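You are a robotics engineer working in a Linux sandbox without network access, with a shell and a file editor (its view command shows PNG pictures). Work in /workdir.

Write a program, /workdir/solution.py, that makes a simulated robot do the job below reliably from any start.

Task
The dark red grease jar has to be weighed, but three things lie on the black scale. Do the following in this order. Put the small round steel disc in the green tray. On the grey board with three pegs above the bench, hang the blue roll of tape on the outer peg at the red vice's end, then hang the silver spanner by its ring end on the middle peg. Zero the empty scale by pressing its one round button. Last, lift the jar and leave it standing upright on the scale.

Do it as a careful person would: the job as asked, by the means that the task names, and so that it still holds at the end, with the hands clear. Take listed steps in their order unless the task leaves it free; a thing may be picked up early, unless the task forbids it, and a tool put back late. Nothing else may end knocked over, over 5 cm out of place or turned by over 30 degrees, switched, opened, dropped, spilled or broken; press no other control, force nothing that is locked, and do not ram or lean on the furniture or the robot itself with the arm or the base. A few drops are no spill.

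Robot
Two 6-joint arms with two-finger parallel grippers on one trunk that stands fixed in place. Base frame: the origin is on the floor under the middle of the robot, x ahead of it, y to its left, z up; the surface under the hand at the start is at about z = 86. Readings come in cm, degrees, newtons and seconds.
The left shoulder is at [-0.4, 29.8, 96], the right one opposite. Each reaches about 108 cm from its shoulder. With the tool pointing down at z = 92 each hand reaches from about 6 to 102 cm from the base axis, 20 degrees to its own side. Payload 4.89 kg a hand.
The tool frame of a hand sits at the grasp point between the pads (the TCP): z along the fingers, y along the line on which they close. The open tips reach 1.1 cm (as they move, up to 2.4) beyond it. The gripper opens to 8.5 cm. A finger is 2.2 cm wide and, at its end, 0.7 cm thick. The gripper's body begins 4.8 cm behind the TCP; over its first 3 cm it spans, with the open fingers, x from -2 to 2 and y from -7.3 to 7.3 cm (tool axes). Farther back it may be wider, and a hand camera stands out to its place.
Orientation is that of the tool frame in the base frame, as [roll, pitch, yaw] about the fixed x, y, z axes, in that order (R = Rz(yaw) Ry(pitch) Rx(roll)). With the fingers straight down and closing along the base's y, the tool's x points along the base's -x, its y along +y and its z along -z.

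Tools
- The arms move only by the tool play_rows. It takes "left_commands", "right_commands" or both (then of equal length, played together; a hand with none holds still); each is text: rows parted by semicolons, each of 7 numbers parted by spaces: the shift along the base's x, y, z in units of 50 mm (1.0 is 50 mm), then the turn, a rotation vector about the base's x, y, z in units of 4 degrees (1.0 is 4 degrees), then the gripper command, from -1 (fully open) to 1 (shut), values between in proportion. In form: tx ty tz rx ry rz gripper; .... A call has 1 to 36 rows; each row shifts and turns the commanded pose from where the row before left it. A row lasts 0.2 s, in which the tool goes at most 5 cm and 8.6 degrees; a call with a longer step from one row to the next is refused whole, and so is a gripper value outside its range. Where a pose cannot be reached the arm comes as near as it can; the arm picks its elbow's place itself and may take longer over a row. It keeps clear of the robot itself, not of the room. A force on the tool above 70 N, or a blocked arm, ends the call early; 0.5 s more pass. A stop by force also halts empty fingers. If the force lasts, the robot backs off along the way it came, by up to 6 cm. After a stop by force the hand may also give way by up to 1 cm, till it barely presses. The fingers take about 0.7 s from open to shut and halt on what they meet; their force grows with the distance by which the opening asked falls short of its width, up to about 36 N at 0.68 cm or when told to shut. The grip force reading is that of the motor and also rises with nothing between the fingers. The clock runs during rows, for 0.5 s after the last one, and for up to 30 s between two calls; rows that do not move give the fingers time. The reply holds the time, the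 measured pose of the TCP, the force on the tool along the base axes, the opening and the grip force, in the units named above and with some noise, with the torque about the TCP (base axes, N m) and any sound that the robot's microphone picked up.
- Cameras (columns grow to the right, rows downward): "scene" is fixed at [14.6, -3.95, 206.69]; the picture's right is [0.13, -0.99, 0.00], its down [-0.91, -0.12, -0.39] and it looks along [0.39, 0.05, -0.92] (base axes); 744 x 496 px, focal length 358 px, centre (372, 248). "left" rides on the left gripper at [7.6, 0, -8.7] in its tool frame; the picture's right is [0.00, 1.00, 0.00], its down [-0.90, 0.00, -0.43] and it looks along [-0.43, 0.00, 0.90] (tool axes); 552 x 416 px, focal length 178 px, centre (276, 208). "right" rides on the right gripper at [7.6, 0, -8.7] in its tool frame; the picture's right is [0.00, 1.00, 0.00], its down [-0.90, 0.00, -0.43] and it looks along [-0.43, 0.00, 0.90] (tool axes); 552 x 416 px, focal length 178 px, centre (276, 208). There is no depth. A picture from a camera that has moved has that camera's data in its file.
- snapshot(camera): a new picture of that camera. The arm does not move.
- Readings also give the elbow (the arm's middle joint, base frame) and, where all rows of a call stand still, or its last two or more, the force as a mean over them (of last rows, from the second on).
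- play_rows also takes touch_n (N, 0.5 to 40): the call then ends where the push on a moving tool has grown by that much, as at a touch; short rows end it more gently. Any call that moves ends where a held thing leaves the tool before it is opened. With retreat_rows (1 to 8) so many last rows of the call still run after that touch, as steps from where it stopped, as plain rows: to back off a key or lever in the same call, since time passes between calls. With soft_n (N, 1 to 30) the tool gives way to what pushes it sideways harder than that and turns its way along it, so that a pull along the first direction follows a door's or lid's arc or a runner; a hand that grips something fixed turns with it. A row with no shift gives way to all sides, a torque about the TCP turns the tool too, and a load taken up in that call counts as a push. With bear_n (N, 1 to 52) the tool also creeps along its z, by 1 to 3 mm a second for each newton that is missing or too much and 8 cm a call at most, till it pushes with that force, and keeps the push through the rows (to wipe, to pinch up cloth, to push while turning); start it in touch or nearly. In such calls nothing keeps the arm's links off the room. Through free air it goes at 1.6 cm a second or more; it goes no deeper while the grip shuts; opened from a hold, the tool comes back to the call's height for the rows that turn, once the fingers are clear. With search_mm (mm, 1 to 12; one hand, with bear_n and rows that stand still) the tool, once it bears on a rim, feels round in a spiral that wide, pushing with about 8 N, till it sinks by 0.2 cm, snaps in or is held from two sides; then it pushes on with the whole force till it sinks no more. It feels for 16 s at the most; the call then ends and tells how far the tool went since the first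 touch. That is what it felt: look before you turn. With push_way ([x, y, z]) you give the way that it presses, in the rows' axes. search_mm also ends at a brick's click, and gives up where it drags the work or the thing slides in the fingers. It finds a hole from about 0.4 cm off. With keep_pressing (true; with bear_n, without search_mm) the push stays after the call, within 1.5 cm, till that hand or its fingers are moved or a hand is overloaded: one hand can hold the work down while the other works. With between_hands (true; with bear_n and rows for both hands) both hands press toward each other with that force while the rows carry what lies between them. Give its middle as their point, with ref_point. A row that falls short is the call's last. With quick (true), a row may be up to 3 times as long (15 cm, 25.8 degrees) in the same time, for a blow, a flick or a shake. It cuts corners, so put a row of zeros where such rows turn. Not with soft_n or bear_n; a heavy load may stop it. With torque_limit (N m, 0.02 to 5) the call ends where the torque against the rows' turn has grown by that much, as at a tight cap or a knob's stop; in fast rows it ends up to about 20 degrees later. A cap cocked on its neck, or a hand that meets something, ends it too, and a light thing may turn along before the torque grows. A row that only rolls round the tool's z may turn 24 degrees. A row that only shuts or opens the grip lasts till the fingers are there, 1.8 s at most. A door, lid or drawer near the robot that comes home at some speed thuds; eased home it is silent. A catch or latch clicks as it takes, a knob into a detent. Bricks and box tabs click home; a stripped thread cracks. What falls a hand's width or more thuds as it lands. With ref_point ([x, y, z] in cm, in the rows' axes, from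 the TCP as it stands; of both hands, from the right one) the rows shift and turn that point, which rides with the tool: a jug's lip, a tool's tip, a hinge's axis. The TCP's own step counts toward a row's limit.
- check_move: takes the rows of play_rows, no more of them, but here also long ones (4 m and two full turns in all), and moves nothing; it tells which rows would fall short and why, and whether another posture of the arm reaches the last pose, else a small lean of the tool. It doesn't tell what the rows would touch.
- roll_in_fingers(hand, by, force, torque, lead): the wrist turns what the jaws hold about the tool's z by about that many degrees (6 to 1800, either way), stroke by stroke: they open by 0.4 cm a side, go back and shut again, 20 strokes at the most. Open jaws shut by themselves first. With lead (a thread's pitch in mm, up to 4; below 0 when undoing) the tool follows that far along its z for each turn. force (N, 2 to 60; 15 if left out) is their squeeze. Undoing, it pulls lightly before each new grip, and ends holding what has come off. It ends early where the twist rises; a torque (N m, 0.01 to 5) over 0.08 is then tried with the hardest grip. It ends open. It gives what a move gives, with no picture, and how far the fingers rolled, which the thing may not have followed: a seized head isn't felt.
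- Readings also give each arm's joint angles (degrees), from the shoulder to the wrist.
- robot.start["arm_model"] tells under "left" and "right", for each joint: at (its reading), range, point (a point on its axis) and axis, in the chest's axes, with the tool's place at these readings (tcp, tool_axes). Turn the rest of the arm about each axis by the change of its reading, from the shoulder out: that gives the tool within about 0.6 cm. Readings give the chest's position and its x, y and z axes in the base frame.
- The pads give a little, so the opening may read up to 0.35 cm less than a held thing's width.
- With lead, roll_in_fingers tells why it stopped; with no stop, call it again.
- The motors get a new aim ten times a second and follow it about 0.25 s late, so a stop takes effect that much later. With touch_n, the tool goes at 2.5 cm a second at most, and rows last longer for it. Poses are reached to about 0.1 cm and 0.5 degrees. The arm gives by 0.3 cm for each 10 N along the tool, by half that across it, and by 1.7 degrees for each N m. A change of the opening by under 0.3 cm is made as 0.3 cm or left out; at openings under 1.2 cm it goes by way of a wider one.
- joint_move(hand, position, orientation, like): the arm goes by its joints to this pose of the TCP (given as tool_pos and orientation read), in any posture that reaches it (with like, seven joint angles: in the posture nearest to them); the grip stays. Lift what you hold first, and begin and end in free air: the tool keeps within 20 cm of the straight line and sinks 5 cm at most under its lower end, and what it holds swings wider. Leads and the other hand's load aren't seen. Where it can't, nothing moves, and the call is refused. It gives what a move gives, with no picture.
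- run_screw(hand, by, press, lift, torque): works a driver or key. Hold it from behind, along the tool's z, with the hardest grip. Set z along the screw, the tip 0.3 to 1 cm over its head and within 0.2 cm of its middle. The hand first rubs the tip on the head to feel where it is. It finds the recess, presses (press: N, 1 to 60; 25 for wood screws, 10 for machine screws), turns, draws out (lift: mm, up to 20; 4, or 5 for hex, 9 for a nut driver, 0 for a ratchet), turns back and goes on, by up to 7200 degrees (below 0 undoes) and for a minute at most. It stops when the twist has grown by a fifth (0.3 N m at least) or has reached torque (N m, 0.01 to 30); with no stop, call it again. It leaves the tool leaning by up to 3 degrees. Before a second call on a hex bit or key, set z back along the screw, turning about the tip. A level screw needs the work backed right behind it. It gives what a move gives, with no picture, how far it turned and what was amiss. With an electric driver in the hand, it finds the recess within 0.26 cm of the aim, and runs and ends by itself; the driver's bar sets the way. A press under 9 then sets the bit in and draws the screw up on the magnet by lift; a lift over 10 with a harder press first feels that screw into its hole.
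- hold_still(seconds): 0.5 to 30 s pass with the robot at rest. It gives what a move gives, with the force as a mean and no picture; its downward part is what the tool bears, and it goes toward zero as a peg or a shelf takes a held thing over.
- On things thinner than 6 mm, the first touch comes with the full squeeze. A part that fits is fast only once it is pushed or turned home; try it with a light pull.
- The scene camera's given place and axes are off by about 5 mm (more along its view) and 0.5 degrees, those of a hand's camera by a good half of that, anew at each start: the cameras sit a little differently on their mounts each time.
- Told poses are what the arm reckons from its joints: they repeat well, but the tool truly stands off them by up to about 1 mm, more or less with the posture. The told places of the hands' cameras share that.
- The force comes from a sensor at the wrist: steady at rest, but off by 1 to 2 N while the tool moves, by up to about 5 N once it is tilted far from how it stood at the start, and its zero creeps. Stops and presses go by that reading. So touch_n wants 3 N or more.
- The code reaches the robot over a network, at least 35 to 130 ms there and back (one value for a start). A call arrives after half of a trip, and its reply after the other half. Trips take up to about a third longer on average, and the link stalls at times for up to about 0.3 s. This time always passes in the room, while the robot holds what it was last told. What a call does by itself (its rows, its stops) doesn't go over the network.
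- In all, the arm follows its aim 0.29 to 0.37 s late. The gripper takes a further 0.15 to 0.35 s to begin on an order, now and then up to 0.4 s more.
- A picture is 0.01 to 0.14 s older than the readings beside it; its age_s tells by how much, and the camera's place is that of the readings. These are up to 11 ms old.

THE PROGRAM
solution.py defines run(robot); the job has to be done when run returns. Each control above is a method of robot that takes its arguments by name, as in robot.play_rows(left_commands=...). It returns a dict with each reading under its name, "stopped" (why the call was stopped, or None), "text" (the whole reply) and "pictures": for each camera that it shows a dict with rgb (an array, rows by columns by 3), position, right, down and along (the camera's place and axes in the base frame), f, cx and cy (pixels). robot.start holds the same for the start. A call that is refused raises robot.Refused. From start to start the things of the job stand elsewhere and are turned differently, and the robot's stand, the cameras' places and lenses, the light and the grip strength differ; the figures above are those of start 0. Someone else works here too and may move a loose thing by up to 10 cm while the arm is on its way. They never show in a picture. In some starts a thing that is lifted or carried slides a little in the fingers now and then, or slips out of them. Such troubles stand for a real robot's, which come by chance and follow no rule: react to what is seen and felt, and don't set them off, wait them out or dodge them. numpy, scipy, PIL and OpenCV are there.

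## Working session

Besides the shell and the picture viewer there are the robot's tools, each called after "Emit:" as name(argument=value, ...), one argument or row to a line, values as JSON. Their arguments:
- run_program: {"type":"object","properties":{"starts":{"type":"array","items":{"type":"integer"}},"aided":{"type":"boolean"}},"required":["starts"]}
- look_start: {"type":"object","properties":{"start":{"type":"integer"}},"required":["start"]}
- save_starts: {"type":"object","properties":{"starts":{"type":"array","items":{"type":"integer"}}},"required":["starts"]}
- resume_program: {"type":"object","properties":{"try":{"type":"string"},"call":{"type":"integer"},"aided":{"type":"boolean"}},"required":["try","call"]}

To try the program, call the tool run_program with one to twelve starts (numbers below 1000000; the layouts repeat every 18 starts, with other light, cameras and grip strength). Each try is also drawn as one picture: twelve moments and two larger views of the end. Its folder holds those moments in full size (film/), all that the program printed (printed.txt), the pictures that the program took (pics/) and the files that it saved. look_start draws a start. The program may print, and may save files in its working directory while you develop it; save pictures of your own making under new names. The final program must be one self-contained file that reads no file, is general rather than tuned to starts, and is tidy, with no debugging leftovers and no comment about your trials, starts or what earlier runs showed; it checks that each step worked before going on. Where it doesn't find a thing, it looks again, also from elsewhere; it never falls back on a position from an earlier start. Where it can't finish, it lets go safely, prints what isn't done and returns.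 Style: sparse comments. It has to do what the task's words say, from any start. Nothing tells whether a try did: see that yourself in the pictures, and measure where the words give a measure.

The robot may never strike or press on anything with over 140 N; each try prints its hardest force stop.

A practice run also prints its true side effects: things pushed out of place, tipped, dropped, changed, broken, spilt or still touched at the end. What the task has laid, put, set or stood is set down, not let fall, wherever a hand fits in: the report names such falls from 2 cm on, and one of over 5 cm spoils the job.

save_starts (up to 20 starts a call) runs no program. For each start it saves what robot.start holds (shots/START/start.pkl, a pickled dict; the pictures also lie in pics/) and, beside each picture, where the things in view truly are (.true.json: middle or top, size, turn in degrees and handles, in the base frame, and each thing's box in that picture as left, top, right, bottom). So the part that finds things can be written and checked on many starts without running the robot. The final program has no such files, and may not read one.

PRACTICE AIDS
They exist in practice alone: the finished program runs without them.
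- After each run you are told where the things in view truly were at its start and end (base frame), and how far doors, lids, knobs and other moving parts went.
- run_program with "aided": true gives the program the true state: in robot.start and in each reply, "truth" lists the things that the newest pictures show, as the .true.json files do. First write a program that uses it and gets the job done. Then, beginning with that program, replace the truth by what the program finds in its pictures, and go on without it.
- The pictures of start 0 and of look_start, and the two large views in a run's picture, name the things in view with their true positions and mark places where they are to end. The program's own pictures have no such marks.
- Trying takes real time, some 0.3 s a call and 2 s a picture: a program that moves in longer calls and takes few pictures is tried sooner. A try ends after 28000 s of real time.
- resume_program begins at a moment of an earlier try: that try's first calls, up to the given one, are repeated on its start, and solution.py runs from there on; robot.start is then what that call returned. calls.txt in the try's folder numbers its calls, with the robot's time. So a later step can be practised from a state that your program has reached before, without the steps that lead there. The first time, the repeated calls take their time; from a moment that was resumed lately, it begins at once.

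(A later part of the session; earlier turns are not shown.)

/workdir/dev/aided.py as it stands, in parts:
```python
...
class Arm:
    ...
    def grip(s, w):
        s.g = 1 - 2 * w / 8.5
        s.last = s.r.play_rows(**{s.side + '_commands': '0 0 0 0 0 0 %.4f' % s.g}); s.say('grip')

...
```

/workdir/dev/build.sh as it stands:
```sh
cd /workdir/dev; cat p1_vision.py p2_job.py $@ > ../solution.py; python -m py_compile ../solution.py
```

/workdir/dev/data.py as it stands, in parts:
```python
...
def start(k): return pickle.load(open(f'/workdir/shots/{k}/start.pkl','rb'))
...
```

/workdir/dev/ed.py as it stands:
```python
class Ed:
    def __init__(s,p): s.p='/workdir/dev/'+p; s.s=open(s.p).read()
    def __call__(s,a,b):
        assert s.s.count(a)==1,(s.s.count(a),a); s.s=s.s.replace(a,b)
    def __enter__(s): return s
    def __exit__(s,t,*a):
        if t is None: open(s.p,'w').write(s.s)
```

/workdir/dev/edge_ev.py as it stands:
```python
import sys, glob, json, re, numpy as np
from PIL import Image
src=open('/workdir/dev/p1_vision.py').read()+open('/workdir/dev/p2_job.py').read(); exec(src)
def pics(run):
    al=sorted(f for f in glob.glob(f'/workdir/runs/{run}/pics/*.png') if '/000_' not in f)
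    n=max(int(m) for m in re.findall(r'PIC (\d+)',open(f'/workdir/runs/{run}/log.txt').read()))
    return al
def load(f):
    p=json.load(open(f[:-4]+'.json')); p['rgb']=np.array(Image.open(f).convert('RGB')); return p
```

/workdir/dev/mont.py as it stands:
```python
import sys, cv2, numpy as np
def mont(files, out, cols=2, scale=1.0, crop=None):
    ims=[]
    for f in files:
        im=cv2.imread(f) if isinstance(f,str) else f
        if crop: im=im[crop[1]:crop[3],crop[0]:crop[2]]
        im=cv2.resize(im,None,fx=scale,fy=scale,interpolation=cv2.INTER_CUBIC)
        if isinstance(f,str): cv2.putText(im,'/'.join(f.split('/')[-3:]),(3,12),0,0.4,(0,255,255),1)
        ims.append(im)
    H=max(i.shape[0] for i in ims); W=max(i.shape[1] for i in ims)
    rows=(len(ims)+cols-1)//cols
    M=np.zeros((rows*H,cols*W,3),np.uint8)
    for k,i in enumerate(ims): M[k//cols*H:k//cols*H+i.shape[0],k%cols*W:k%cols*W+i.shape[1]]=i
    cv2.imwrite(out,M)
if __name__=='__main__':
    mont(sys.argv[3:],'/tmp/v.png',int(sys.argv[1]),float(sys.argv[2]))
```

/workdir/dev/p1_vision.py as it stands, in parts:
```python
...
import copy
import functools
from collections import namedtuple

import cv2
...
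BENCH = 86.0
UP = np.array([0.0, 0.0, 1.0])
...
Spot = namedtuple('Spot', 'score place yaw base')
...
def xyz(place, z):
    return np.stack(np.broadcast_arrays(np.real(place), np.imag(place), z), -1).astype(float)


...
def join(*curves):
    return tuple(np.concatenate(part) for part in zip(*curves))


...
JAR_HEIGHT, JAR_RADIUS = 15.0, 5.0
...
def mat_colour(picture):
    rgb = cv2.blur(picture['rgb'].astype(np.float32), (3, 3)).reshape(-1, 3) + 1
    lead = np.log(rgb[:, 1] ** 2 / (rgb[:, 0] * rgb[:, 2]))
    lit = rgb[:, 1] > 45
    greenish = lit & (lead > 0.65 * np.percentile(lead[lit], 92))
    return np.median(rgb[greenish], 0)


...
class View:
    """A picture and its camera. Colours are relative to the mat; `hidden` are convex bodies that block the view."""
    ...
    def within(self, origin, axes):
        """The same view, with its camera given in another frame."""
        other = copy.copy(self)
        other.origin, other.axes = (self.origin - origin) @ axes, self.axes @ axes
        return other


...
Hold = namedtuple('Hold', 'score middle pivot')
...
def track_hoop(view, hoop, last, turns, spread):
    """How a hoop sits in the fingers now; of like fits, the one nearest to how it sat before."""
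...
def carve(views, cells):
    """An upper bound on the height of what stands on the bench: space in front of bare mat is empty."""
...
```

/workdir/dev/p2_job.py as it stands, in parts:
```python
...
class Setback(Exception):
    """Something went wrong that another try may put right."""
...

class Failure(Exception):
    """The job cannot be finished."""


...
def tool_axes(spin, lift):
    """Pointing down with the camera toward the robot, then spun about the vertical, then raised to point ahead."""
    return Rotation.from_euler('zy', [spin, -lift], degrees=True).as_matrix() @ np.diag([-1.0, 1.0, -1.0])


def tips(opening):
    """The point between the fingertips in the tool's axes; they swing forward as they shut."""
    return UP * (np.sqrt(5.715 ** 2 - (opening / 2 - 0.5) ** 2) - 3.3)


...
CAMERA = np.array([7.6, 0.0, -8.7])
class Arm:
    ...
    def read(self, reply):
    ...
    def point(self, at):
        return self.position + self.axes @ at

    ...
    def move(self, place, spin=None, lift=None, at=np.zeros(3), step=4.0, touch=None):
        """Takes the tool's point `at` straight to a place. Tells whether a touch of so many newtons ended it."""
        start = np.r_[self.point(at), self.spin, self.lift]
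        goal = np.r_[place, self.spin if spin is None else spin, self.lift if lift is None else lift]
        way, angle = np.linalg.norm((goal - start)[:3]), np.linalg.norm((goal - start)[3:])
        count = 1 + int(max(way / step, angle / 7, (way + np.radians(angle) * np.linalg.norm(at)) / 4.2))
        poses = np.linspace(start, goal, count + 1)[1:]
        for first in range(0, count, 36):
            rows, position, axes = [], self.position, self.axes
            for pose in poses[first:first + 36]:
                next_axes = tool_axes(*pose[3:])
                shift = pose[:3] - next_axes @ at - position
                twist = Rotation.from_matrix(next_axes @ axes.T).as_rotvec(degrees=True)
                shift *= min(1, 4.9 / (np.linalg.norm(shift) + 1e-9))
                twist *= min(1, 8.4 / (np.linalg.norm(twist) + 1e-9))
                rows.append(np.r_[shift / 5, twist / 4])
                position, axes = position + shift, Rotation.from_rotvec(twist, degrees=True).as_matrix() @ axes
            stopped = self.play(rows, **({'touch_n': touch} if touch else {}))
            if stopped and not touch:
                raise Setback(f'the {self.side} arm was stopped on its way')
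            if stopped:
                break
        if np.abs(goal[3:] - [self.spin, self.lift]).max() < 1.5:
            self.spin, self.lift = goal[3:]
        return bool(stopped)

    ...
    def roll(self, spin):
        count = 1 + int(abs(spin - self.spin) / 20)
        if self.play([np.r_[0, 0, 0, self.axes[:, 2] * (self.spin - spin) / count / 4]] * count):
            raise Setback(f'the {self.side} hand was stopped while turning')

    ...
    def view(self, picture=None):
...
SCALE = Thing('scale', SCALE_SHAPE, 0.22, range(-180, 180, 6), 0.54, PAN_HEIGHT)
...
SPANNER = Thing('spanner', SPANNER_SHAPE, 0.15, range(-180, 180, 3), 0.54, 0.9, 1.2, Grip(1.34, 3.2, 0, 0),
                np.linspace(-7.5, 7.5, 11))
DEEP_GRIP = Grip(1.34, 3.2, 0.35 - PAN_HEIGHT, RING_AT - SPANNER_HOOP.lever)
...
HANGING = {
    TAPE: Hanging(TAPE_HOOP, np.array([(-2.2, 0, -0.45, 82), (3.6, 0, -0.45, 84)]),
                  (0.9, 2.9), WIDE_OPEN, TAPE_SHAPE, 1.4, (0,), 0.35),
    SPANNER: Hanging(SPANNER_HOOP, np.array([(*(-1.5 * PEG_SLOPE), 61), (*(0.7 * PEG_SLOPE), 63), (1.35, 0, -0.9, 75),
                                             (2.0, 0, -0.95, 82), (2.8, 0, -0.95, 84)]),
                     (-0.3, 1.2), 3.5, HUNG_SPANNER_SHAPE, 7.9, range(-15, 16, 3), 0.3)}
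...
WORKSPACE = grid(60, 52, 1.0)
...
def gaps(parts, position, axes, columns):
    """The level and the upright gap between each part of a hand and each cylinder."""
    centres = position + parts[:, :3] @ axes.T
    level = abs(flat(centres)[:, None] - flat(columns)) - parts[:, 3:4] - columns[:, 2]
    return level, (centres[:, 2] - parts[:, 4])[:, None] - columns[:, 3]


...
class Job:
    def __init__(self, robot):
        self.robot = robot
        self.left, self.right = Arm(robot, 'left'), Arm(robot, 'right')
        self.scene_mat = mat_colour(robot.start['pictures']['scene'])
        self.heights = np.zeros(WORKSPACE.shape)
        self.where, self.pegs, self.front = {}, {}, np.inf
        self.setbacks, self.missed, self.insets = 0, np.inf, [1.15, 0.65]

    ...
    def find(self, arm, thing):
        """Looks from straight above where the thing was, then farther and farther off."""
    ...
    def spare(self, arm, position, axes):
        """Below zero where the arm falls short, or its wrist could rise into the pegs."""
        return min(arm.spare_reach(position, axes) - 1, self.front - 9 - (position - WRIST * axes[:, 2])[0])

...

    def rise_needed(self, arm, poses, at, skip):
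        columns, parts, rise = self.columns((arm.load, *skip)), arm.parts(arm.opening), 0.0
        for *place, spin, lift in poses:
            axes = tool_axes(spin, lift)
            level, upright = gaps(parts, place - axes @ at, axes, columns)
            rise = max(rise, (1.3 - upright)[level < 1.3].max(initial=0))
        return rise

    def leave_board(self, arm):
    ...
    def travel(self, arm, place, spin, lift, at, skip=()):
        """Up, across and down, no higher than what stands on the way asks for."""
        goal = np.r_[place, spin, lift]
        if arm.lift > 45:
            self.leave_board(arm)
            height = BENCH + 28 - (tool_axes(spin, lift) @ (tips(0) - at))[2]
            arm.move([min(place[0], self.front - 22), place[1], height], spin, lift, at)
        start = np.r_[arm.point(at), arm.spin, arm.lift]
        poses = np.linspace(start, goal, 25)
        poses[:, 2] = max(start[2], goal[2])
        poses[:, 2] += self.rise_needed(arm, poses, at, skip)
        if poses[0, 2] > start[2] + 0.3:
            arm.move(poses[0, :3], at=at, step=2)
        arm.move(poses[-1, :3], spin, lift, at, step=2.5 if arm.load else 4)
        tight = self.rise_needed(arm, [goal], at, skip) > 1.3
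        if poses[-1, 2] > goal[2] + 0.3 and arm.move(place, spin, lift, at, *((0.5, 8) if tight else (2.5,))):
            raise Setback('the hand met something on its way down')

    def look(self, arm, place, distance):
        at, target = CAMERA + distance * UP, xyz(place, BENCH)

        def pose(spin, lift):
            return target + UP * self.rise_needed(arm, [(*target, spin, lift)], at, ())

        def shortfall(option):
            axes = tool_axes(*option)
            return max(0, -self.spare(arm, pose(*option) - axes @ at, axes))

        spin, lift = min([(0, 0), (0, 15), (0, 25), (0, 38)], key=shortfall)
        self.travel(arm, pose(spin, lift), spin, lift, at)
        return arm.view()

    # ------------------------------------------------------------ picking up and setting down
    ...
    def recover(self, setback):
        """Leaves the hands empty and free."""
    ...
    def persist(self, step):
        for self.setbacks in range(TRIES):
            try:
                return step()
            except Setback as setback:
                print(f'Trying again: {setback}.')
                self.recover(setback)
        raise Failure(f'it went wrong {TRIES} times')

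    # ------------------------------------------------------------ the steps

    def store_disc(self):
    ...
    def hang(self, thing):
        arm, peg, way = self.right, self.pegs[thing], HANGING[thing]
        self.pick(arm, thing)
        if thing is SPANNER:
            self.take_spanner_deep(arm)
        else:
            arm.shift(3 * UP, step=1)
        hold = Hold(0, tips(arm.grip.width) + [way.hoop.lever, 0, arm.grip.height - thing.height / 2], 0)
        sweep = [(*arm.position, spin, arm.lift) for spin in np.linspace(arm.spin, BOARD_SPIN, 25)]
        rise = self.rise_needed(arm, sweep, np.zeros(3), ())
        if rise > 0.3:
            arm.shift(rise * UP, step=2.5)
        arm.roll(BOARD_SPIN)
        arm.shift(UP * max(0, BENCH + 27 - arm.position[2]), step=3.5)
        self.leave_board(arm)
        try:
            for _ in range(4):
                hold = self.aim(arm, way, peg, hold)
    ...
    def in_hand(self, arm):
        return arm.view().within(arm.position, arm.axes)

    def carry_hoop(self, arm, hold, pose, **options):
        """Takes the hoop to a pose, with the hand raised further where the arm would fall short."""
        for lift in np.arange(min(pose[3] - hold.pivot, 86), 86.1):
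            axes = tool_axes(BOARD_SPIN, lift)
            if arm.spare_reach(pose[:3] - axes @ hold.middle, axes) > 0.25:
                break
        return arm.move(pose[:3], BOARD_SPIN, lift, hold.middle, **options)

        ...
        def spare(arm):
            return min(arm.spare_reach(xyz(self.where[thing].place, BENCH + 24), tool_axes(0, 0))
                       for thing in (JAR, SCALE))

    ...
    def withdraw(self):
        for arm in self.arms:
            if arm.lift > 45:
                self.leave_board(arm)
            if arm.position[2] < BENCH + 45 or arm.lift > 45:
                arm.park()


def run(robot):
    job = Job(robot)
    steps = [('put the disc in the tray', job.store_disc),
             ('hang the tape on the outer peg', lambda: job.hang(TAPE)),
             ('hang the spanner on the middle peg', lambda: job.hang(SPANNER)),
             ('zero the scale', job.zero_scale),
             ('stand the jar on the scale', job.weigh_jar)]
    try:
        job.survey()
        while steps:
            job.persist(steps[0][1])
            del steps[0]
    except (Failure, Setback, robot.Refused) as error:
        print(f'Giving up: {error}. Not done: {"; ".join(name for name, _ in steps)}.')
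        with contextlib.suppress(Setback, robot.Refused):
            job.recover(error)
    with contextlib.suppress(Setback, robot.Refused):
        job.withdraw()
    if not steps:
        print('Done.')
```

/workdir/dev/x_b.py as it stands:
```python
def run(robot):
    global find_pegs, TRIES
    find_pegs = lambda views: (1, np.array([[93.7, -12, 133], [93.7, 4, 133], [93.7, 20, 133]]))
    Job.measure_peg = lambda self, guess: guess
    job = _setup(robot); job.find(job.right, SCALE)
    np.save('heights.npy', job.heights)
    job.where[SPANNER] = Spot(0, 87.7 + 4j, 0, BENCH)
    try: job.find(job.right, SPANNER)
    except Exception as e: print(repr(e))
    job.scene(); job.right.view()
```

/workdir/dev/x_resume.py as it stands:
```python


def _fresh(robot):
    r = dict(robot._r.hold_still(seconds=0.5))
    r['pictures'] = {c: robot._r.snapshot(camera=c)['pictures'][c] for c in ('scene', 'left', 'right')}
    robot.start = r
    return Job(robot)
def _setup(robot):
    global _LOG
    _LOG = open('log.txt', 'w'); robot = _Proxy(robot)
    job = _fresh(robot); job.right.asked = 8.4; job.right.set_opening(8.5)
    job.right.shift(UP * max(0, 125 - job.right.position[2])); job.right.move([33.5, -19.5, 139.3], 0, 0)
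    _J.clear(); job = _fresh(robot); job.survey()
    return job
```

```bash
cd /workdir/dev && cat > map_ev.py <<'EOF'
from edge_ev import *
import pickle, types
def fake_arm(side, pic, mat):
    a=Arm.__new__(Arm); a.side=side; a.mat=mat; a.opening=8.5
    d,r,al=[np.array(pic[k]) for k in ('down','right','along')]
    # tool axes from the camera's
    x=-0.9*d-0.43*al; z=-0.43*d+0.9*al
    A=np.c_[x/np.linalg.norm(x),r,z/np.linalg.norm(z)]
    a.axes=A; a.position=np.array(pic['position'])-A@CAMERA
    return a
def heights(run):
    d=f'/workdir/runs/{run}/pics/'
    sc=load(d+'000_scene.png'); views=[View(sc,mat_colour(sc))]
    mats={}
    for s in ('left','right'):
        p=load(d+f'000_{s}.png'); mats[s]=mat_colour(p); views.append(fake_arm(s,p,mats[s]).view(p))
    fs=sorted(glob.glob(d+'*_right.png'))[1:]
    ps=[load(f) for f in fs[:12]]
    # board views first, then pegs, then two at lift 25
    def lift(p): 
        A=fake_arm('right',p,mats['right']).axes; return np.degrees(np.arctan2(A[0,2],-A[2,2]))
    L=[lift(p) for p in ps]
    use=[p for p,l in zip(ps,L) if abs(l-60)<1 or abs(l-25)<1.2][:4]
    for p in use: views.append(fake_arm('right',p,mats['right']).view(p))
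    return carve(views,WORKSPACE)
if __name__=='__main__':
    ims=[]
    for run in sys.argv[1:]:
        h=heights(run)
        solid = ndimage.binary_opening(h > 0, np.ones((3, 3)))
        im=cv2.applyColorMap(np.uint8(h*solid*11),cv2.COLORMAP_TURBO)[::-1,::-1]
        ims.append(cv2.resize(im,None,fx=4,fy=4,interpolation=cv2.INTER_NEAREST))
        if run.endswith('217'): print(h[62:80,46:60])
    from mont import mont
    mont(ims,'/tmp/a.png',3,1)
EOF
python map_ev.py 034_start217 034_start212 034_start213 034_start214 034_start215 034_start216
```

```text
[[ 0  0  0  0  0  0  0  0  0  0  0  0  0  0]
 [ 0  0  0  0 11 13 12 11 10  8  7  6  5  0]
 [ 0  0  0  0 10 12 12 11 10  8  7  6  5  0]
 [ 0  0  0  0 10 13 12 11 10  8  7  6  5  0]
 [ 0  0  0  0  9 18 19 12 10  8  7  6  5  0]
 [ 0  5  6  7 10 18 18 18 19 20 20  7  5  3]
 [ 0  4  5  7 10 17 18 19 17 16 18 17 12 10]
 [ 0  3  5  6 16 16 17 18 18 17 17 12 11  8]
 [ 0  3  4  7 12 13 12 17 17 17 16 11  9  5]
 [ 0  0  4  9  9 13 12 11 16 16 14  9  8  1]
 [ 0  0  0  0  8 13 12 11  9  8  7  8  7  0]
 [ 0  0  0  0  7  9 11 10  9  8  7  6  5  0]
 [ 0  0  0  0  6  6  8  8  9  8  7  5  4  0]
 [ 0  0  0  0  5  5  7  6  6  6  6  4  4  0]
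 [ 0  0  0  0  4  4  5  5  4  4  3  3  3  0]
 [ 0  0  0  0  1  1  2  2  3  3  1  0  0  0]
 [ 0  0  0  0  0  0  0  0  0  0  0  0  0  0]
 [ 0  0  0  0  0  0  0  0  0  0  0  0  0  0]]
```

View /tmp/a.png

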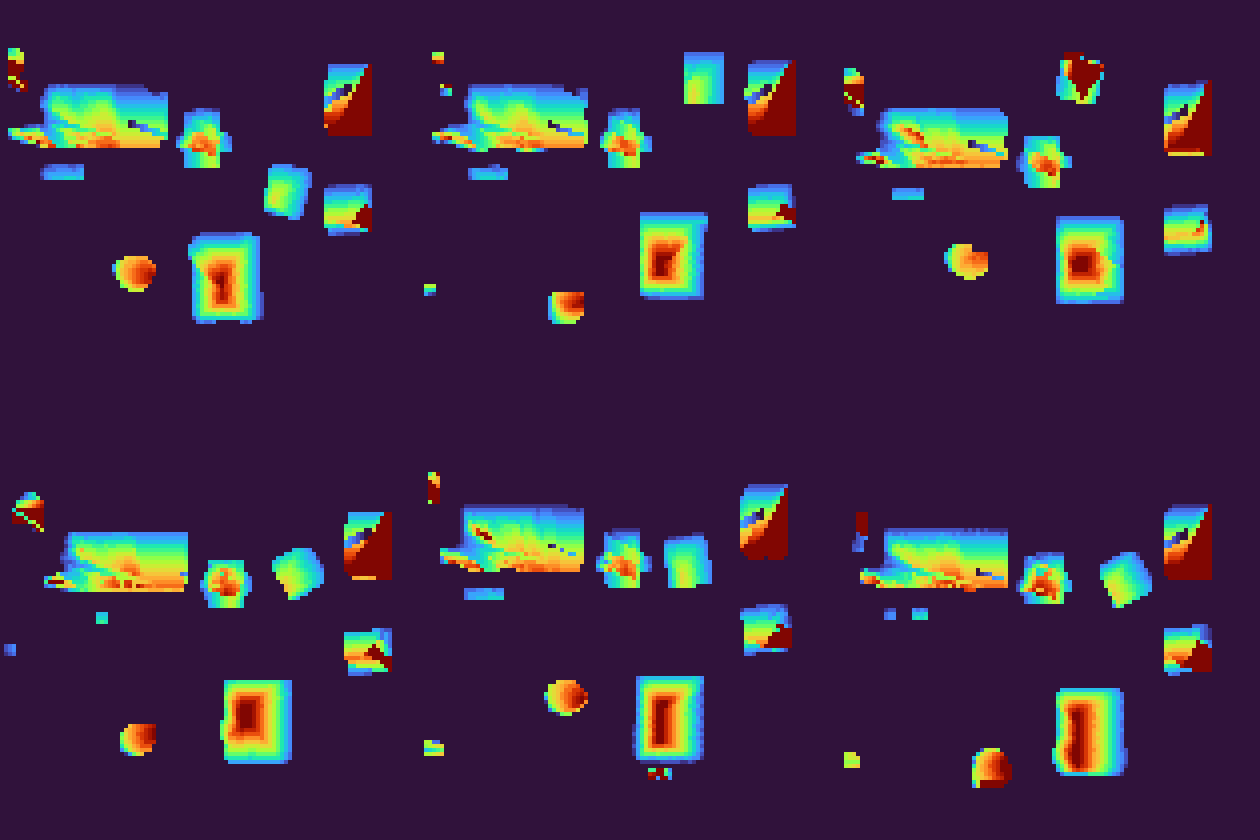

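```bash
cd /workdir && grep -h "Trying again\|Giving up" runs/0[2-3]*/printed.txt | sort | uniq -c | sort -rn; grep -c "on its way down" runs/*/printed.txt | grep -v ":0"; grep -c "stopped on its way\|stopped while" runs/*/printed.txt | grep -v ":0"
```

```text
     48 Trying again: the hand met something over the spanner.
     22 Trying again: the spanner slipped out of the fingers.
     14 Trying again: the spanner has moved.
     10 Trying again: the right arm was stopped on its way.
      9 Trying again: the fingers missed the spanner.
      9 Trying again: the disc slipped out of the fingers.
      8 Trying again: the spanner does not lie as expected.
      7 Trying again: the jar slipped out of the fingers.
      5 Trying again: the disc has moved.
      4 Trying again: the jar has moved.
      4 Trying again: the hand met something over the disc.
      4 Trying again: the fingers did not find the surface beside the spanner.
      3 Trying again: the scale does not show zero.
      2 Trying again: the tape does not lie as expected.
      2 Giving up: it went wrong 12 times. Not done: hang the spanner on the middle peg; zero the scale; stand the jar on the scale.
      1 Trying again: the tape slipped out of the fingers.
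      1 Trying again: the tape has moved.
      1 Trying again: the spanner does not hang on its peg.
      1 Giving up: it went wrong 9 times. Not done: hang the spanner on the middle peg; zero the scale; stand the jar on the scale.
runs/034_start217/printed.txt:10
```

```bash
cd /workdir/dev && cp p2_job.py p2_job_v4.py && python - <<'EOF'
from ed import Ed
with Ed('p1_vision.py') as rep:
    rep("import functools\n", "import functools\nimport itertools\n")
with Ed('p2_job.py') as rep:
    rep('''class Failure(Exception):
''','''class Knock(Setback):
    """The hand has run into something."""


class Failure(Exception):
''')
    rep("raise Setback(f'the {self.side} arm was stopped on its way')","raise Knock(f'the {self.side} arm was stopped on its way')")
    rep("raise Setback(f'the {self.side} hand was stopped while turning')","raise Knock(f'the {self.side} hand was stopped while turning')")
    rep("self.setbacks, self.missed, self.insets = 0, np.inf, [1.15, 0.65]","self.setbacks, self.knocks, self.missed, self.insets = 0, 0, np.inf, [1.15, 0.65]")
    rep('''    def rise_needed(self, arm, poses, at, skip):
        columns, parts, rise = self.columns((arm.load, *skip)), arm.parts(arm.opening), 0.0
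        for *place, spin, lift in poses:
            axes = tool_axes(spin, lift)
            level, upright = gaps(parts, place - axes @ at, axes, columns)
            rise = max(rise, (1.3 - upright)[level < 1.3].max(initial=0))
        return rise
''','''    def rise_needed(self, arm, poses, at, skip=(), berth=4.0):
        """Tall things get a wider berth, as their thin or mirroring parts may be missing from the map."""
        columns, parts, rise = self.columns((arm.load, *skip)), arm.parts(arm.opening), 0.0
        margin = 1.3 + 3 * self.knocks + berth * (columns[:, 3] > BENCH + JAR_HEIGHT)
        for *place, spin, lift in poses:
            axes = tool_axes(spin, lift)
            level, upright = gaps(parts, place - axes @ at, axes, columns)
            rise = max(rise, (margin - upright)[level < margin].max(initial=0))
        return rise
''')
    rep('''        poses[:, 2] += self.rise_needed(arm, poses, at, skip)
        if poses[0, 2] > start[2] + 0.3:
            arm.move(poses[0, :3], at=at, step=2)
        arm.move(poses[-1, :3], spin, lift, at, step=2.5 if arm.load else 4)
        tight = self.rise_needed(arm, [goal], at, skip) > 1.3
        if poses[-1, 2] > goal[2] + 0.3 and arm.move(place, spin, lift, at, *((0.5, 8) if tight else (2.5,))):
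            raise Setback('the hand met something on its way down')
''','''        rise = self.rise_needed(arm, poses, at, skip)
        poses[:, 2] += rise
        if poses[0, 2] > start[2] + 0.3:
            arm.move(poses[0, :3], at=at, step=2)
        arm.move(poses[-1, :3], spin, lift, at, step=2.5 if arm.load or rise else 4)
        short = np.linalg.norm(arm.point(at) - poses[-1, :3]) > 1
        tight = short or self.rise_needed(arm, [goal], at, skip) > 1.3
        if (short or poses[-1, 2] > goal[2] + 0.3) and arm.move(place, spin, lift, at, *((0.5, 8) if tight else (2.5,))):
            raise Knock('the hand met something on its way down')
''')
    rep('''        at, target = CAMERA + distance * UP, xyz(place, BENCH)

        def pose(spin, lift):
            return target + UP * self.rise_needed(arm, [(*target, spin, lift)], at, ())

        def shortfall(option):
            axes = tool_axes(*option)
            return max(0, -self.spare(arm, pose(*option) - axes @ at, axes))

        spin, lift = min([(0, 0), (0, 15), (0, 25), (0, 38)], key=shortfall)
        self.travel(arm, pose(spin, lift), spin, lift, at)
        return arm.view()
''','''        """From straight above if the arm reaches so far, else at a slant and from as near as it can."""
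        at = CAMERA + distance * UP
        for spot, lift in itertools.product(np.linspace(place, arm.foot + 24, 20), (0, 15, 25, 38)):
            target, axes = xyz(spot, BENCH), tool_axes(0, lift)
            target += UP * self.rise_needed(arm, [(*target, 0, lift)], at, berth=0)
            if self.spare(arm, target - axes @ at, axes) >= 0:
                break
        self.travel(arm, target, 0, lift, at)
        return arm.view()
''')
    rep("rise = self.rise_needed(arm, sweep, np.zeros(3), ())","rise = self.rise_needed(arm, sweep, np.zeros(3))")
    rep('''            except Setback as setback:
                print(f'Trying again: {setback}.')
                self.recover(setback)
''','''            except Setback as setback:
                self.knocks += isinstance(setback, Knock)
                if self.knocks > 2:
                    raise
                print(f'Trying again: {setback}.')
                self.recover(setback)
''')
EOF
sh build.sh p3_log.py x_resume.py x_b.py; awk 'length>120' p2_job.py
```

```text
        if (short or poses[-1, 2] > goal[2] + 0.3) and arm.move(place, spin, lift, at, *((0.5, 8) if tight else (2.5,))):
```

```bash
cd /workdir/dev && python - <<'EOF'
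from ed import Ed
with Ed('p2_job.py') as rep:
    rep('''        short = np.linalg.norm(arm.point(at) - poses[-1, :3]) > 1
        tight = short or self.rise_needed(arm, [goal], at, skip) > 1.3
        if (short or poses[-1, 2] > goal[2] + 0.3) and arm.move(place, spin, lift, at, *((0.5, 8) if tight else (2.5,))):
            raise Knock('the hand met something on its way down')
''','''        fell_short = np.linalg.norm(arm.point(at) - poses[-1, :3]) > 1
        step, touch = (0.5, 8) if fell_short or self.rise_needed(arm, [goal], at, skip) > 1.3 else (2.5, None)
        if (fell_short or poses[-1, 2] > goal[2] + 0.3) and arm.move(place, spin, lift, at, step, touch):
            raise Knock('the hand met something on its way down')
''')
from map_ev import *
import zlib, base64
h=heights('034_start217').astype(np.uint8)
open('x_c.py','w').write('''
def run(robot):
    global find_pegs, carve
    import zlib, base64
    find_pegs = lambda views: (1, np.array([[93.7, -12, 133], [93.7, 4, 133], [93.7, 20, 133]]))
    Job.measure_peg = lambda self, guess: guess
    carve = lambda v, c: np.frombuffer(zlib.decompress(base64.b64decode(%r)), np.uint8).reshape(105, 105).astype(int)
    job = _setup(robot); job.find(job.right, SCALE)
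    job.where[SPANNER] = Spot(0, 87.7 + 4j, 0, BENCH)
    try: job.persist(lambda: job.hang(SPANNER))
    except Exception as e: print(repr(e))
    job.withdraw()
''' % base64.b64encode(zlib.compress(h.tobytes())).decode())
EOF
sh build.sh p3_log.py x_resume.py x_c.py; awk 'length>120' p2_job.py
```

```text
(no output)
```

Emit:
resume_program(
  try="034_start217",
  call=220,
)

```text
start 217: the program ran to its end; ended at 623 s after 143 calls; force stops 0; side effects: none; picture: runs/036_start217/film.png
truly, at the start (base frame, cm): steel setting disc middle [39.5, -7.2, 88.3], turned 180.0 degrees; green pass tray middle [64.6, -18.9, 87.5], turned 165.0 degrees; insulating tape middle [41.3, -0.5, 88.7], turned -90.0 degrees; right peg top [98.0, -12.0, 132.3], turned -90.0 degrees; spanner middle [51.3, -3.0, 88.2], turned -79.0 degrees; middle peg top [98.0, 4.0, 132.3], turned -90.0 degrees; parts scale tare button middle [34.4, -10.0, 87.9], slid to -0.0 (shut 0.0, open 0.2); grease jar middle [44.5, 17.6, 93.5], turned 152.0 degrees; parts scale pan top [44.8, -4.5, 87.8], turned -90.0 degrees
truly, at the end (base frame, cm): steel setting disc middle [64.3, -18.4, 86.9], turned 63.0 degrees; green pass tray middle [64.6, -18.9, 87.5], turned 165.0 degrees; insulating tape middle [97.6, -12.0, 130.6], turned 89.0 degrees; right peg top [98.0, -12.0, 132.3], turned -90.0 degrees; spanner middle [84.1, 10.0, 87.8], turned -72.0 degrees; middle peg top [98.0, 4.0, 132.3], turned -90.0 degrees; parts scale tare button middle [34.4, -10.0, 87.9], slid to -0.0 (shut 0.0, open 0.2); grease jar middle [44.5, 17.6, 93.5], turned 152.0 degrees; parts scale pan top [44.8, -4.5, 87.8], turned -90.0 degrees
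truly, parts that move: parts scale tare button slides from 0 (shut) to 2 (open) mm: -0 at the start, -0 to -0 on the way, -0 at the end; gauge plunger slides from 0 (shut) to 40 (open) mm: -0 at the start, -0 to -0 on the way, -0 at the end; throttle knob turns from -90 (shut) to 90 (open) degrees: 90 at the start, 90 to 90 on the way, 90 at the end; vice jaw slides from 0 (shut) to 80 (open) mm: -0 at the start, -0 to -0 on the way, -0 at the end; vice screw bar turns from 0 (shut) to 200 (open) degrees: -0 at the start, -0 to -0 on the way, -0 at the end; hand valve lever turns from -20 (shut) to 20 (open) degrees: -20 at the start, -20 to -20 on the way, -20 at the end; test cylinder rod slides from 0 (shut) to 60 (open) mm: 0 at the start, 0 to 0 on the way, 0 at the end; blue release sleeve slides from 0 (shut) to 5 (open) mm: -0 at the start, -0 to -0 on the way, -0 at the end
Failure('the spanner was not found')
```

```bash
cd /workdir/dev && cat > x_d.py <<'EOF'
def run(robot):
    s = robot.start
    print({k: s[k] for k in s if k.startswith('right_')})
    for i in range(3):
        r = robot.play_rows(right_commands=';'.join(['-0.1 0.27 0 0 0 0 1'] * 3))
        print(r['time_s'], r['stopped'], r['right_tool_pos'], r['right_ft_force'], r['right_opening'])
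    robot.snapshot(camera='right')
EOF
sh build.sh x_d.py
```

```text
(no output)
```

Emit:
resume_program(
  try="034_start217",
  call=215,
)

```text
start 217: the program ran to its end; ended at 342 s after 4 calls; force stops 1, the hardest at 78 N; side effects: none; picture: runs/037_start217/film.png
truly, at the start (base frame, cm): steel setting disc middle [39.5, -7.2, 88.3], turned 180.0 degrees; green pass tray middle [64.6, -18.9, 87.5], turned 165.0 degrees; insulating tape middle [41.3, -0.5, 88.7], turned -90.0 degrees; right peg top [98.0, -12.0, 132.3], turned -90.0 degrees; spanner middle [51.3, -3.0, 88.2], turned -79.0 degrees; middle peg top [98.0, 4.0, 132.3], turned -90.0 degrees; parts scale tare button middle [34.4, -10.0, 87.9], slid to -0.0 (shut 0.0, open 0.2); grease jar middle [44.5, 17.6, 93.5], turned 152.0 degrees; parts scale pan top [44.8, -4.5, 87.8], turned -90.0 degrees
truly, at the end (base frame, cm): steel setting disc middle [64.3, -18.4, 86.9], turned 63.0 degrees; green pass tray middle [64.6, -18.9, 87.5], turned 165.0 degrees; insulating tape middle [97.6, -12.0, 130.6], turned 89.0 degrees; right peg top [98.0, -12.0, 132.3], turned -90.0 degrees; spanner middle [84.1, 10.0, 87.8], turned -72.0 degrees; middle peg top [98.0, 4.0, 132.3], turned -90.0 degrees; parts scale tare button middle [34.4, -10.0, 87.9], slid to -0.0 (shut 0.0, open 0.2); grease jar middle [44.5, 17.6, 93.5], turned 152.0 degrees; parts scale pan top [44.8, -4.5, 87.8], turned -90.0 degrees; gauge plunger middle [75.0, 1.0, 98.5], slid to -0.0 (shut 0.0, open 4.0); throttle knob middle [78.5, 24.0, 90.1], turned to 90.0 degrees (shut -90.0, open 90.0); test cylinder rod middle [86.0, 25.6, 90.0], slid to 0.0 (shut 0.0, open 6.0); parts scale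 middle [43.0, -4.5, 86.9], turned -90.0 degrees; hand valve lever middle [78.7, 33.6, 95.4], turned to -20.0 degrees (shut -20.0, open 20.0); flat screwdriver middle [69.0, 30.0, 87.5], turned -87.0 degrees; tied hose coil middle [98.3, 20.0, 126.5], turned -90.0 degrees
truly, parts that move: parts scale tare button slides from 0 (shut) to 2 (open) mm: -0 at the start, -0 to -0 on the way, -0 at the end; gauge plunger slides from 0 (shut) to 40 (open) mm: -0 at the start, -0 to -0 on the way, -0 at the end; hand valve lever turns from -20 (shut) to 20 (open) degrees: -20 at the start, -20 to -20 on the way, -20 at the end; throttle knob turns from -90 (shut) to 90 (open) degrees: 90 at the start, 90 to 90 on the way, 90 at the end; test cylinder rod slides from 0 (shut) to 60 (open) mm: 0 at the start, 0 to 0 on the way, 0 at the end; vice jaw slides from 0 (shut) to 80 (open) mm: -0 at the start, -0 to -0 on the way, -0 at the end; vice screw bar turns from 0 (shut) to 200 (open) degrees: -0 at the start, -0 to -0 on the way, -0 at the end
{'right_tool_pos': [80.12, -12.03, 103.35], 'right_orientation': [179.8, 0.2, 179.8], 'right_ft_force': [0.4, 0.2, -0.6], 'right_torque': [-0.02, 0.06, 0.0], 'right_opening': 3.47, 'right_grip_force': 0.1, 'right_joint angles': [12.3, 44.0, 0.0, 44.7, 88.9, 89.9, 12.5], 'right_elbow': [34.7, -34.99, 126.61]}
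338.2 None [78.64, -7.96, 103.29] [0.2, 0.2, -1.0] 0.0
339.6 None [77.16, -3.93, 103.31] [0.0, 0.3, -0.9] 0.0
341.4 stopped in row 3 (right hand): the force on the tool passed its limit at 78 N (the readings are from after the stop); the commanded pose is now the measured one [76.87, -3.19, 103.42] [1.9, -4.9, -0.5] 0.0
```

```bash
cd /workdir && cat runs/037_start217/printed.txt
```

```text
{'right_tool_pos': [80.12, -12.03, 103.35], 'right_orientation': [179.8, 0.2, 179.8], 'right_ft_force': [0.4, 0.2, -0.6], 'right_torque': [-0.02, 0.06, 0.0], 'right_opening': 3.47, 'right_grip_force': 0.1, 'right_joint angles': [12.3, 44.0, 0.0, 44.7, 88.9, 89.9, 12.5], 'right_elbow': [34.7, -34.99, 126.61]}
338.2 None [78.64, -7.96, 103.29] [0.2, 0.2, -1.0] 0.0
339.6 None [77.16, -3.93, 103.31] [0.0, 0.3, -0.9] 0.0
341.4 stopped in row 3 (right hand): the force on the tool passed its limit at 78 N (the readings are from after the stop); the commanded pose is now the measured one [76.87, -3.19, 103.42] [1.9, -4.9, -0.5] 0.0
```

```bash
cd /workdir/runs/034_start217 && sed -n 160,206p calls.txt | tr '\n' ';'; echo; for f in $(ls pics/*_right.json | sed -n 28,48p); do python -c "
import json,sys; d=json.load(open('$f')); print('$f', d['position'], d['along'])"; done
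```

```text
160 256.4 s play_rows;161 257.3 s play_rows;162 257.4 s snapshot;163 260.7 s play_rows;164 260.8 s snapshot;165 263.9 s play_rows;166 265.5 s play_rows;167 267.0 s play_rows;168 268.5 s play_rows;169 270.2 s play_rows;170 272.3 s play_rows;171 276.2 s play_rows;172 276.3 s snapshot;173 278.4 s play_rows;174 279.7 s play_rows;175 281.6 s play_rows;176 281.7 s snapshot;177 283.1 s play_rows;178 283.2 s snapshot;179 284.6 s play_rows;180 284.7 s snapshot;181 285.9 s play_rows;182 293.8 s play_rows;183 294.7 s play_rows;184 295.6 s play_rows;185 296.9 s play_rows;186 297.0 s snapshot;187 300.6 s play_rows;188 302.0 s play_rows;189 302.1 s snapshot;190 304.8 s play_rows;191 304.9 s snapshot;192 307.1 s play_rows;193 308.1 s play_rows;194 309.0 s play_rows;195 309.0 s snapshot;196 310.1 s snapshot;197 314.0 s play_rows;198 314.9 s play_rows;199 315.0 s snapshot;200 317.0 s play_rows;201 319.3 s play_rows;202 320.2 s play_rows;203 320.2 s snapshot;204 322.4 s play_rows;205 324.3 s play_rows;206 324.4 s snapshot;
pics/137_right.json [49.35, 4.85, 104.14] [0.0791, -0.4241, -0.9022]
pics/140_right.json [49.82, 5.1, 100.79] [0.0737, -0.4176, -0.9056]
pics/154_right.json [49.35, -23.16, 104.42] [0.0048, 0.432, -0.9019]
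pics/157_right.json [49.43, -23.23, 100.76] [-0.003, 0.4317, -0.902]
pics/167_right.json [42.32, -4.49, 117.96] [0.4302, 0.0003, -0.9027]
pics/170_right.json [44.11, -6.38, 111.95] [0.4333, 0.0046, -0.9013]
pics/174_right.json [45.3, -13.18, 104.25] [0.0056, 0.4283, -0.9036]
pics/176_right.json [45.81, -13.42, 100.73] [0.0124, 0.4333, -0.9011]
pics/190_right.json [46.2, -23.34, 104.38] [0.0023, 0.4338, -0.901]
pics/193_right.json [46.46, -22.98, 100.77] [-0.0019, 0.432, -0.9019]
pics/202_right.json [84.48, -0.62, 142.27] [0.5822, 0.0528, -0.8113]
pics/206_right.json [76.16, 3.37, 140.19] [0.5941, 0.0519, -0.8028]
pics/208_right.json [75.16, 8.01, 137.54] [0.8138, 0.0536, -0.5787]
pics/210_right.json [75.17, -2.05, 137.59] [0.815, 0.0546, -0.577]
pics/217_right.json [42.28, -4.57, 118.04] [0.4281, 0.0026, -0.9037]
pics/220_right.json [76.41, 3.89, 109.5] [0.7738, -0.0015, -0.6333]
pics/222_right.json [72.48, 18.91, 106.55] [0.8934, -0.0019, -0.4493]
pics/226_right.json [72.2, 19.01, 108.88] [0.8963, 0.0092, -0.4432]
pics/230_right.json [58.74, 12.95, 111.14] [0.645, -0.0068, -0.7642]
pics/234_right.json [71.34, 8.0, 107.22] [0.8953, -0.0006, -0.4453]
pics/237_right.json [65.76, 8.12, 116.03] [0.6505, -0.0024, -0.7595]
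```

```bash
cd /workdir/dev && cat > x_d.py <<'EOF'
def run(robot):
    s = robot.start
    arm = Arm.__new__(Arm); arm.robot, arm.side, arm.mirror, arm.foot = robot, 'right', 1, 6 - 42j
    arm.asked, arm.load, arm.grip, arm.clicked = 0, None, DEEP_GRIP, False
    arm.mat = np.array(MAT); arm.read(s)
    job = Job.__new__(Job); way = HANGING[SPANNER]
    first = Hold(0, tips(arm.grip.width) + [way.hoop.lever, 0, arm.grip.height - SPANNER.height / 2], 0)
    print('pose', arm.position, arm.spin, arm.lift, 'opening', arm.opening, 'force', arm.force)
    if arm.lift < 45 or arm.opening > 2: return
    start = np.r_[arm.point(first.middle) + [1.5, 4, 0], 61]
    hold = track_hoop(arm.view(s['pictures']['right']).within(arm.position, arm.axes), way.hoop, first, 20, 1.2)
    print('first', first, 'hold', hold, 'start', start, 'peg', start[:3] - way.route[0][:3])
    here = np.r_[arm.point(hold.middle), arm.lift + hold.pivot]
    for pose in np.linspace(here, start, 5)[1:]:
        stopped = job.carry_hoop(arm, hold, pose, step=0.4, touch=4)
        print(stopped, arm.point(hold.middle), arm.force, arm.opening)
        print(track_hoop(job.in_hand(arm), way.hoop, hold, 8, 0.6))
EOF
python - <<'EOF'
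from edge_ev import *
m=mat_colour(load('/workdir/runs/034_start217/pics/000_right.png'))
s=open('/workdir/dev/x_d.py').read(); open('/workdir/dev/x_d.py','w').write('MAT=%r\n'%[float(x) for x in m]+s)
EOF
sh build.sh x_d.py
```

```text
(no output)
```

Emit:
resume_program(
  try="034_start217",
  call=172,
)

```text
start 217: the program ran to its end; ended at 283 s after 8 calls; force stops 0; side effects: spanner is still touched; picture: runs/038_start217/film.png
truly, at the start (base frame, cm): steel setting disc middle [39.5, -7.2, 88.3], turned 180.0 degrees; green pass tray middle [64.6, -18.9, 87.5], turned 165.0 degrees; insulating tape middle [41.3, -0.5, 88.7], turned -90.0 degrees; right peg top [98.0, -12.0, 132.3], turned -90.0 degrees; spanner middle [51.3, -3.0, 88.2], turned -79.0 degrees; middle peg top [98.0, 4.0, 132.3], turned -90.0 degrees; parts scale tare button middle [34.4, -10.0, 87.9], slid to -0.0 (shut 0.0, open 0.2); grease jar middle [44.5, 17.6, 93.5], turned 152.0 degrees; parts scale pan top [44.8, -4.5, 87.8], turned -90.0 degrees
truly, at the end (base frame, cm): steel setting disc middle [64.3, -18.4, 86.9], turned 63.0 degrees; green pass tray middle [64.6, -18.9, 87.5], turned 165.0 degrees; insulating tape middle [97.6, -12.0, 130.6], turned 89.0 degrees; right peg top [98.0, -12.0, 132.3], turned -90.0 degrees; spanner middle [89.2, 4.7, 126.8], turned 165.0 degrees; middle peg top [98.0, 4.0, 132.3], turned -90.0 degrees; parts scale tare button middle [34.4, -10.0, 87.9], slid to -0.0 (shut 0.0, open 0.2); grease jar middle [44.5, 17.6, 93.5], turned 152.0 degrees; parts scale pan top [44.8, -4.5, 87.8], turned -90.0 degrees; tied hose coil middle [98.3, 20.0, 126.5], turned -90.0 degrees; gauge plunger middle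 [75.0, 1.0, 98.5], slid to -0.0 (shut 0.0, open 4.0)
truly, parts that move: parts scale tare button slides from 0 (shut) to 2 (open) mm: -0 at the start, -0 to -0 on the way, -0 at the end; gauge plunger slides from 0 (shut) to 40 (open) mm: -0 at the start, -0 to -0 on the way, -0 at the end; hand valve lever turns from -20 (shut) to 20 (open) degrees: -20 at the start, -20 to -20 on the way, -20 at the end; throttle knob turns from -90 (shut) to 90 (open) degrees: 90 at the start, 90 to 90 on the way, 90 at the end; test cylinder rod slides from 0 (shut) to 60 (open) mm: 0 at the start, 0 to 0 on the way, 0 at the end; vice jaw slides from 0 (shut) to 80 (open) mm: -0 at the start, -0 to -0 on the way, -0 at the end; vice screw bar turns from 0 (shut) to 200 (open) degrees: -0 at the start, -0 to -0 on the way, -0 at the end
pose [ 88.41   0.31 131.45] 173.40666943441357 60.99971810329439 opening 1.24 force [-1.6 -0.9 -3.8]
first Hold(score=0, middle=array([3.7       , 0.        , 0.51247101]), pivot=0) hold Hold(score=np.float64(0.7101043560120082), middle=array([ 3.71498699, -0.048     ,  0.15837205]), pivot=np.int64(4)) start [ 92.14150299   3.88701205 134.41548515  61.        ] peg [ 93.36821262   3.88701205 133.55224504]
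False [ 90.72354831   0.95735405 134.52695693] [-1.5 -0.9 -3.8] 1.24
Hold(score=np.float64(0.7212864762652631), middle=array([ 3.73898699, -0.06      ,  0.14637205]), pivot=np.int64(4))
False [ 91.24446601   1.86069626 134.53045927] [-1.9 -1.1 -3. ] 1.24
Hold(score=np.float64(0.5725405429736183), middle=array([ 3.37898699, -0.084     ,  0.41037205]), pivot=np.int64(4))
False [ 91.74171714   2.87549642 134.50472497] [-1.4 -0.7 -3.1] 1.24
Hold(score=np.float64(0.5610831060066769), middle=array([ 3.41498699, -0.06      ,  0.32637205]), pivot=np.int64(4))
False [ 92.11284384   3.89726481 134.43263604] [-1.4 -1.1 -3.3] 1.24
Hold(score=np.float64(0.5637372305395639), middle=array([ 3.55599185, -0.072     , -0.07446947]), pivot=np.int64(8))
```

```bash
cd /workdir && cat runs/038_start217/printed.txt; ls runs/038_start217/pics | tail
```

```text
pose [ 88.41   0.31 131.45] 173.40666943441357 60.99971810329439 opening 1.24 force [-1.6 -0.9 -3.8]
first Hold(score=0, middle=array([3.7       , 0.        , 0.51247101]), pivot=0) hold Hold(score=np.float64(0.7101043560120082), middle=array([ 3.71498699, -0.048     ,  0.15837205]), pivot=np.int64(4)) start [ 92.14150299   3.88701205 134.41548515  61.        ] peg [ 93.36821262   3.88701205 133.55224504]
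False [ 90.72354831   0.95735405 134.52695693] [-1.5 -0.9 -3.8] 1.24
Hold(score=np.float64(0.7212864762652631), middle=array([ 3.73898699, -0.06      ,  0.14637205]), pivot=np.int64(4))
False [ 91.24446601   1.86069626 134.53045927] [-1.9 -1.1 -3. ] 1.24
Hold(score=np.float64(0.5725405429736183), middle=array([ 3.37898699, -0.084     ,  0.41037205]), pivot=np.int64(4))
False [ 91.74171714   2.87549642 134.50472497] [-1.4 -0.7 -3.1] 1.24
Hold(score=np.float64(0.5610831060066769), middle=array([ 3.41498699, -0.06      ,  0.32637205]), pivot=np.int64(4))
False [ 92.11284384   3.89726481 134.43263604] [-1.4 -1.1 -3.3] 1.24
Hold(score=np.float64(0.5637372305395639), middle=array([ 3.55599185, -0.072     , -0.07446947]), pivot=np.int64(8))
204_right.json
204_right.png
206_right.json
206_right.png
208_right.json
208_right.png
210_right.json
210_right.png
212_right.json
212_right.png
```

```bash
cd /workdir/dev && python -c "
from mont import mont
d='../runs/038_start217/pics/'
mont([d+f'{n}_right.png' for n in (204,206,208,210,212)]+['../runs/034_start217/pics/206_right.png'],'/tmp/a.png',3,2.4,(170,90,390,320))
"
```

```text
(no output)
```

View /tmp/a.png

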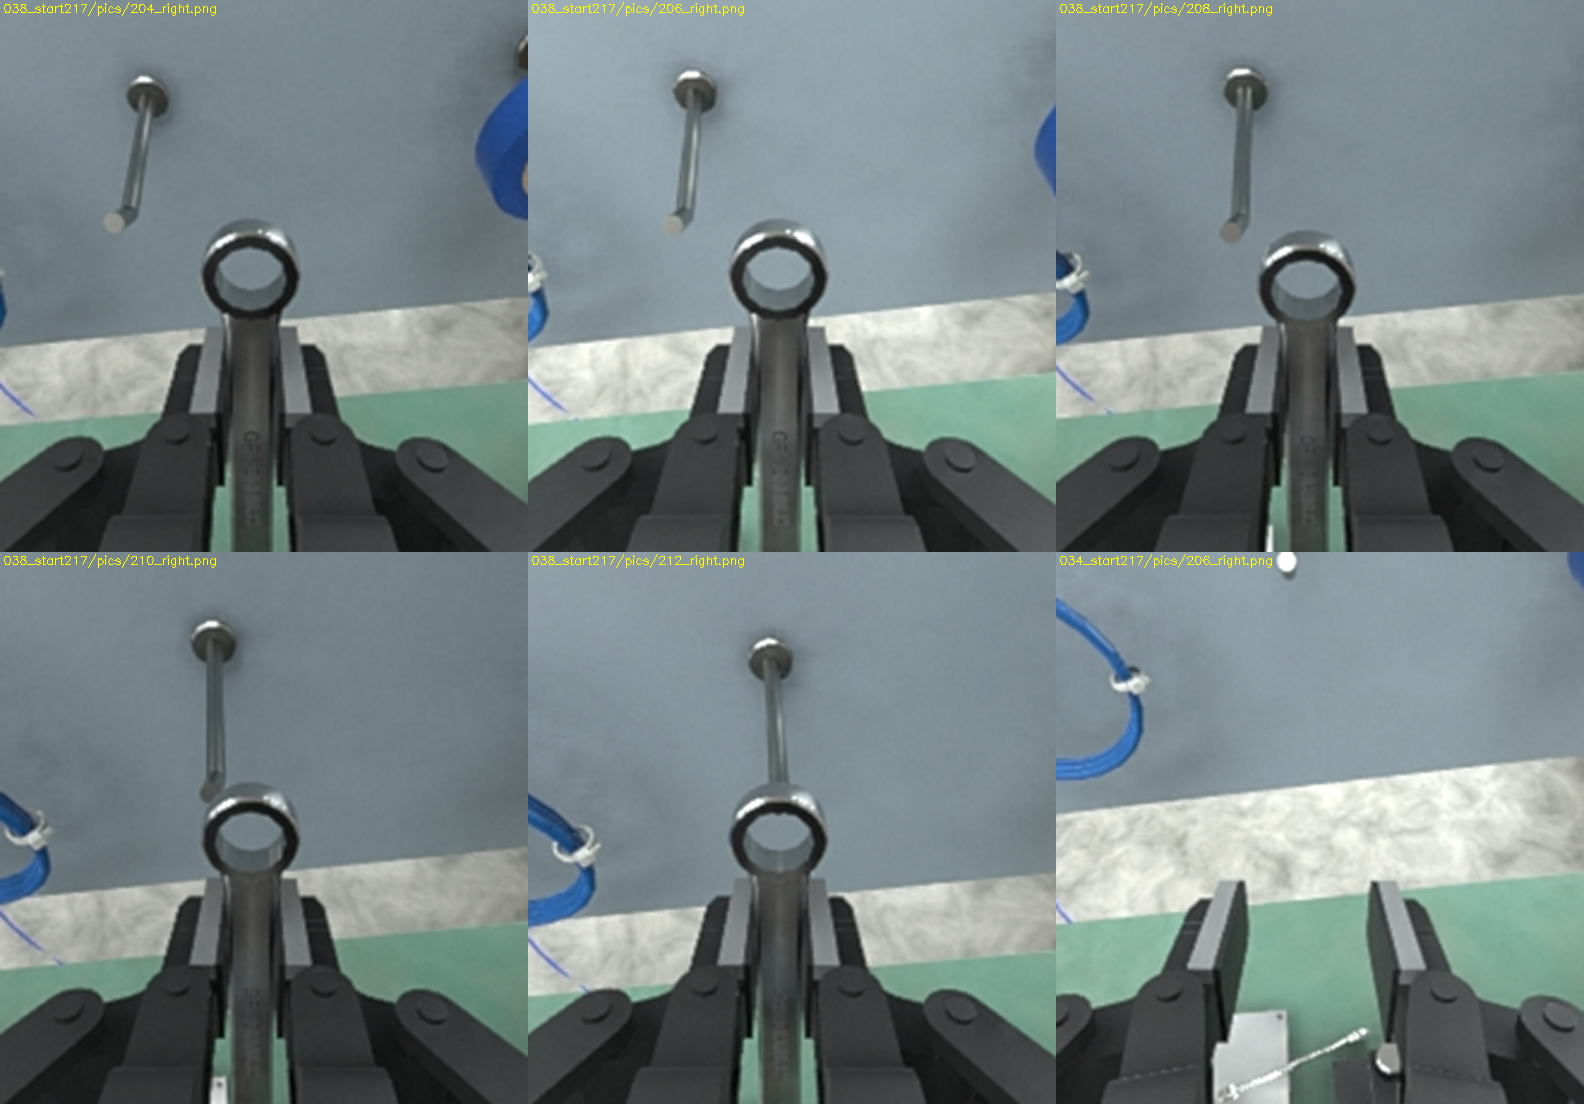

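```bash
cd /workdir && sh dev/build.sh && cp solution.py dev/final_v5.py && awk 'length>120' solution.py; python -m pyflakes solution.py 2>/dev/null; grep -n "open(\|_log\|truth\|np.save\|print(" solution.py; wc -l solution.py
```

```text
968:                print(f'Trying again: {setback}.')
1026:            print(f'At the peg {slip}.')
1174:        print(f'Giving up: {error}. Not done: {"; ".join(name for name, _ in steps)}.')
1180:        print('Done.')
1180 solution.py
```

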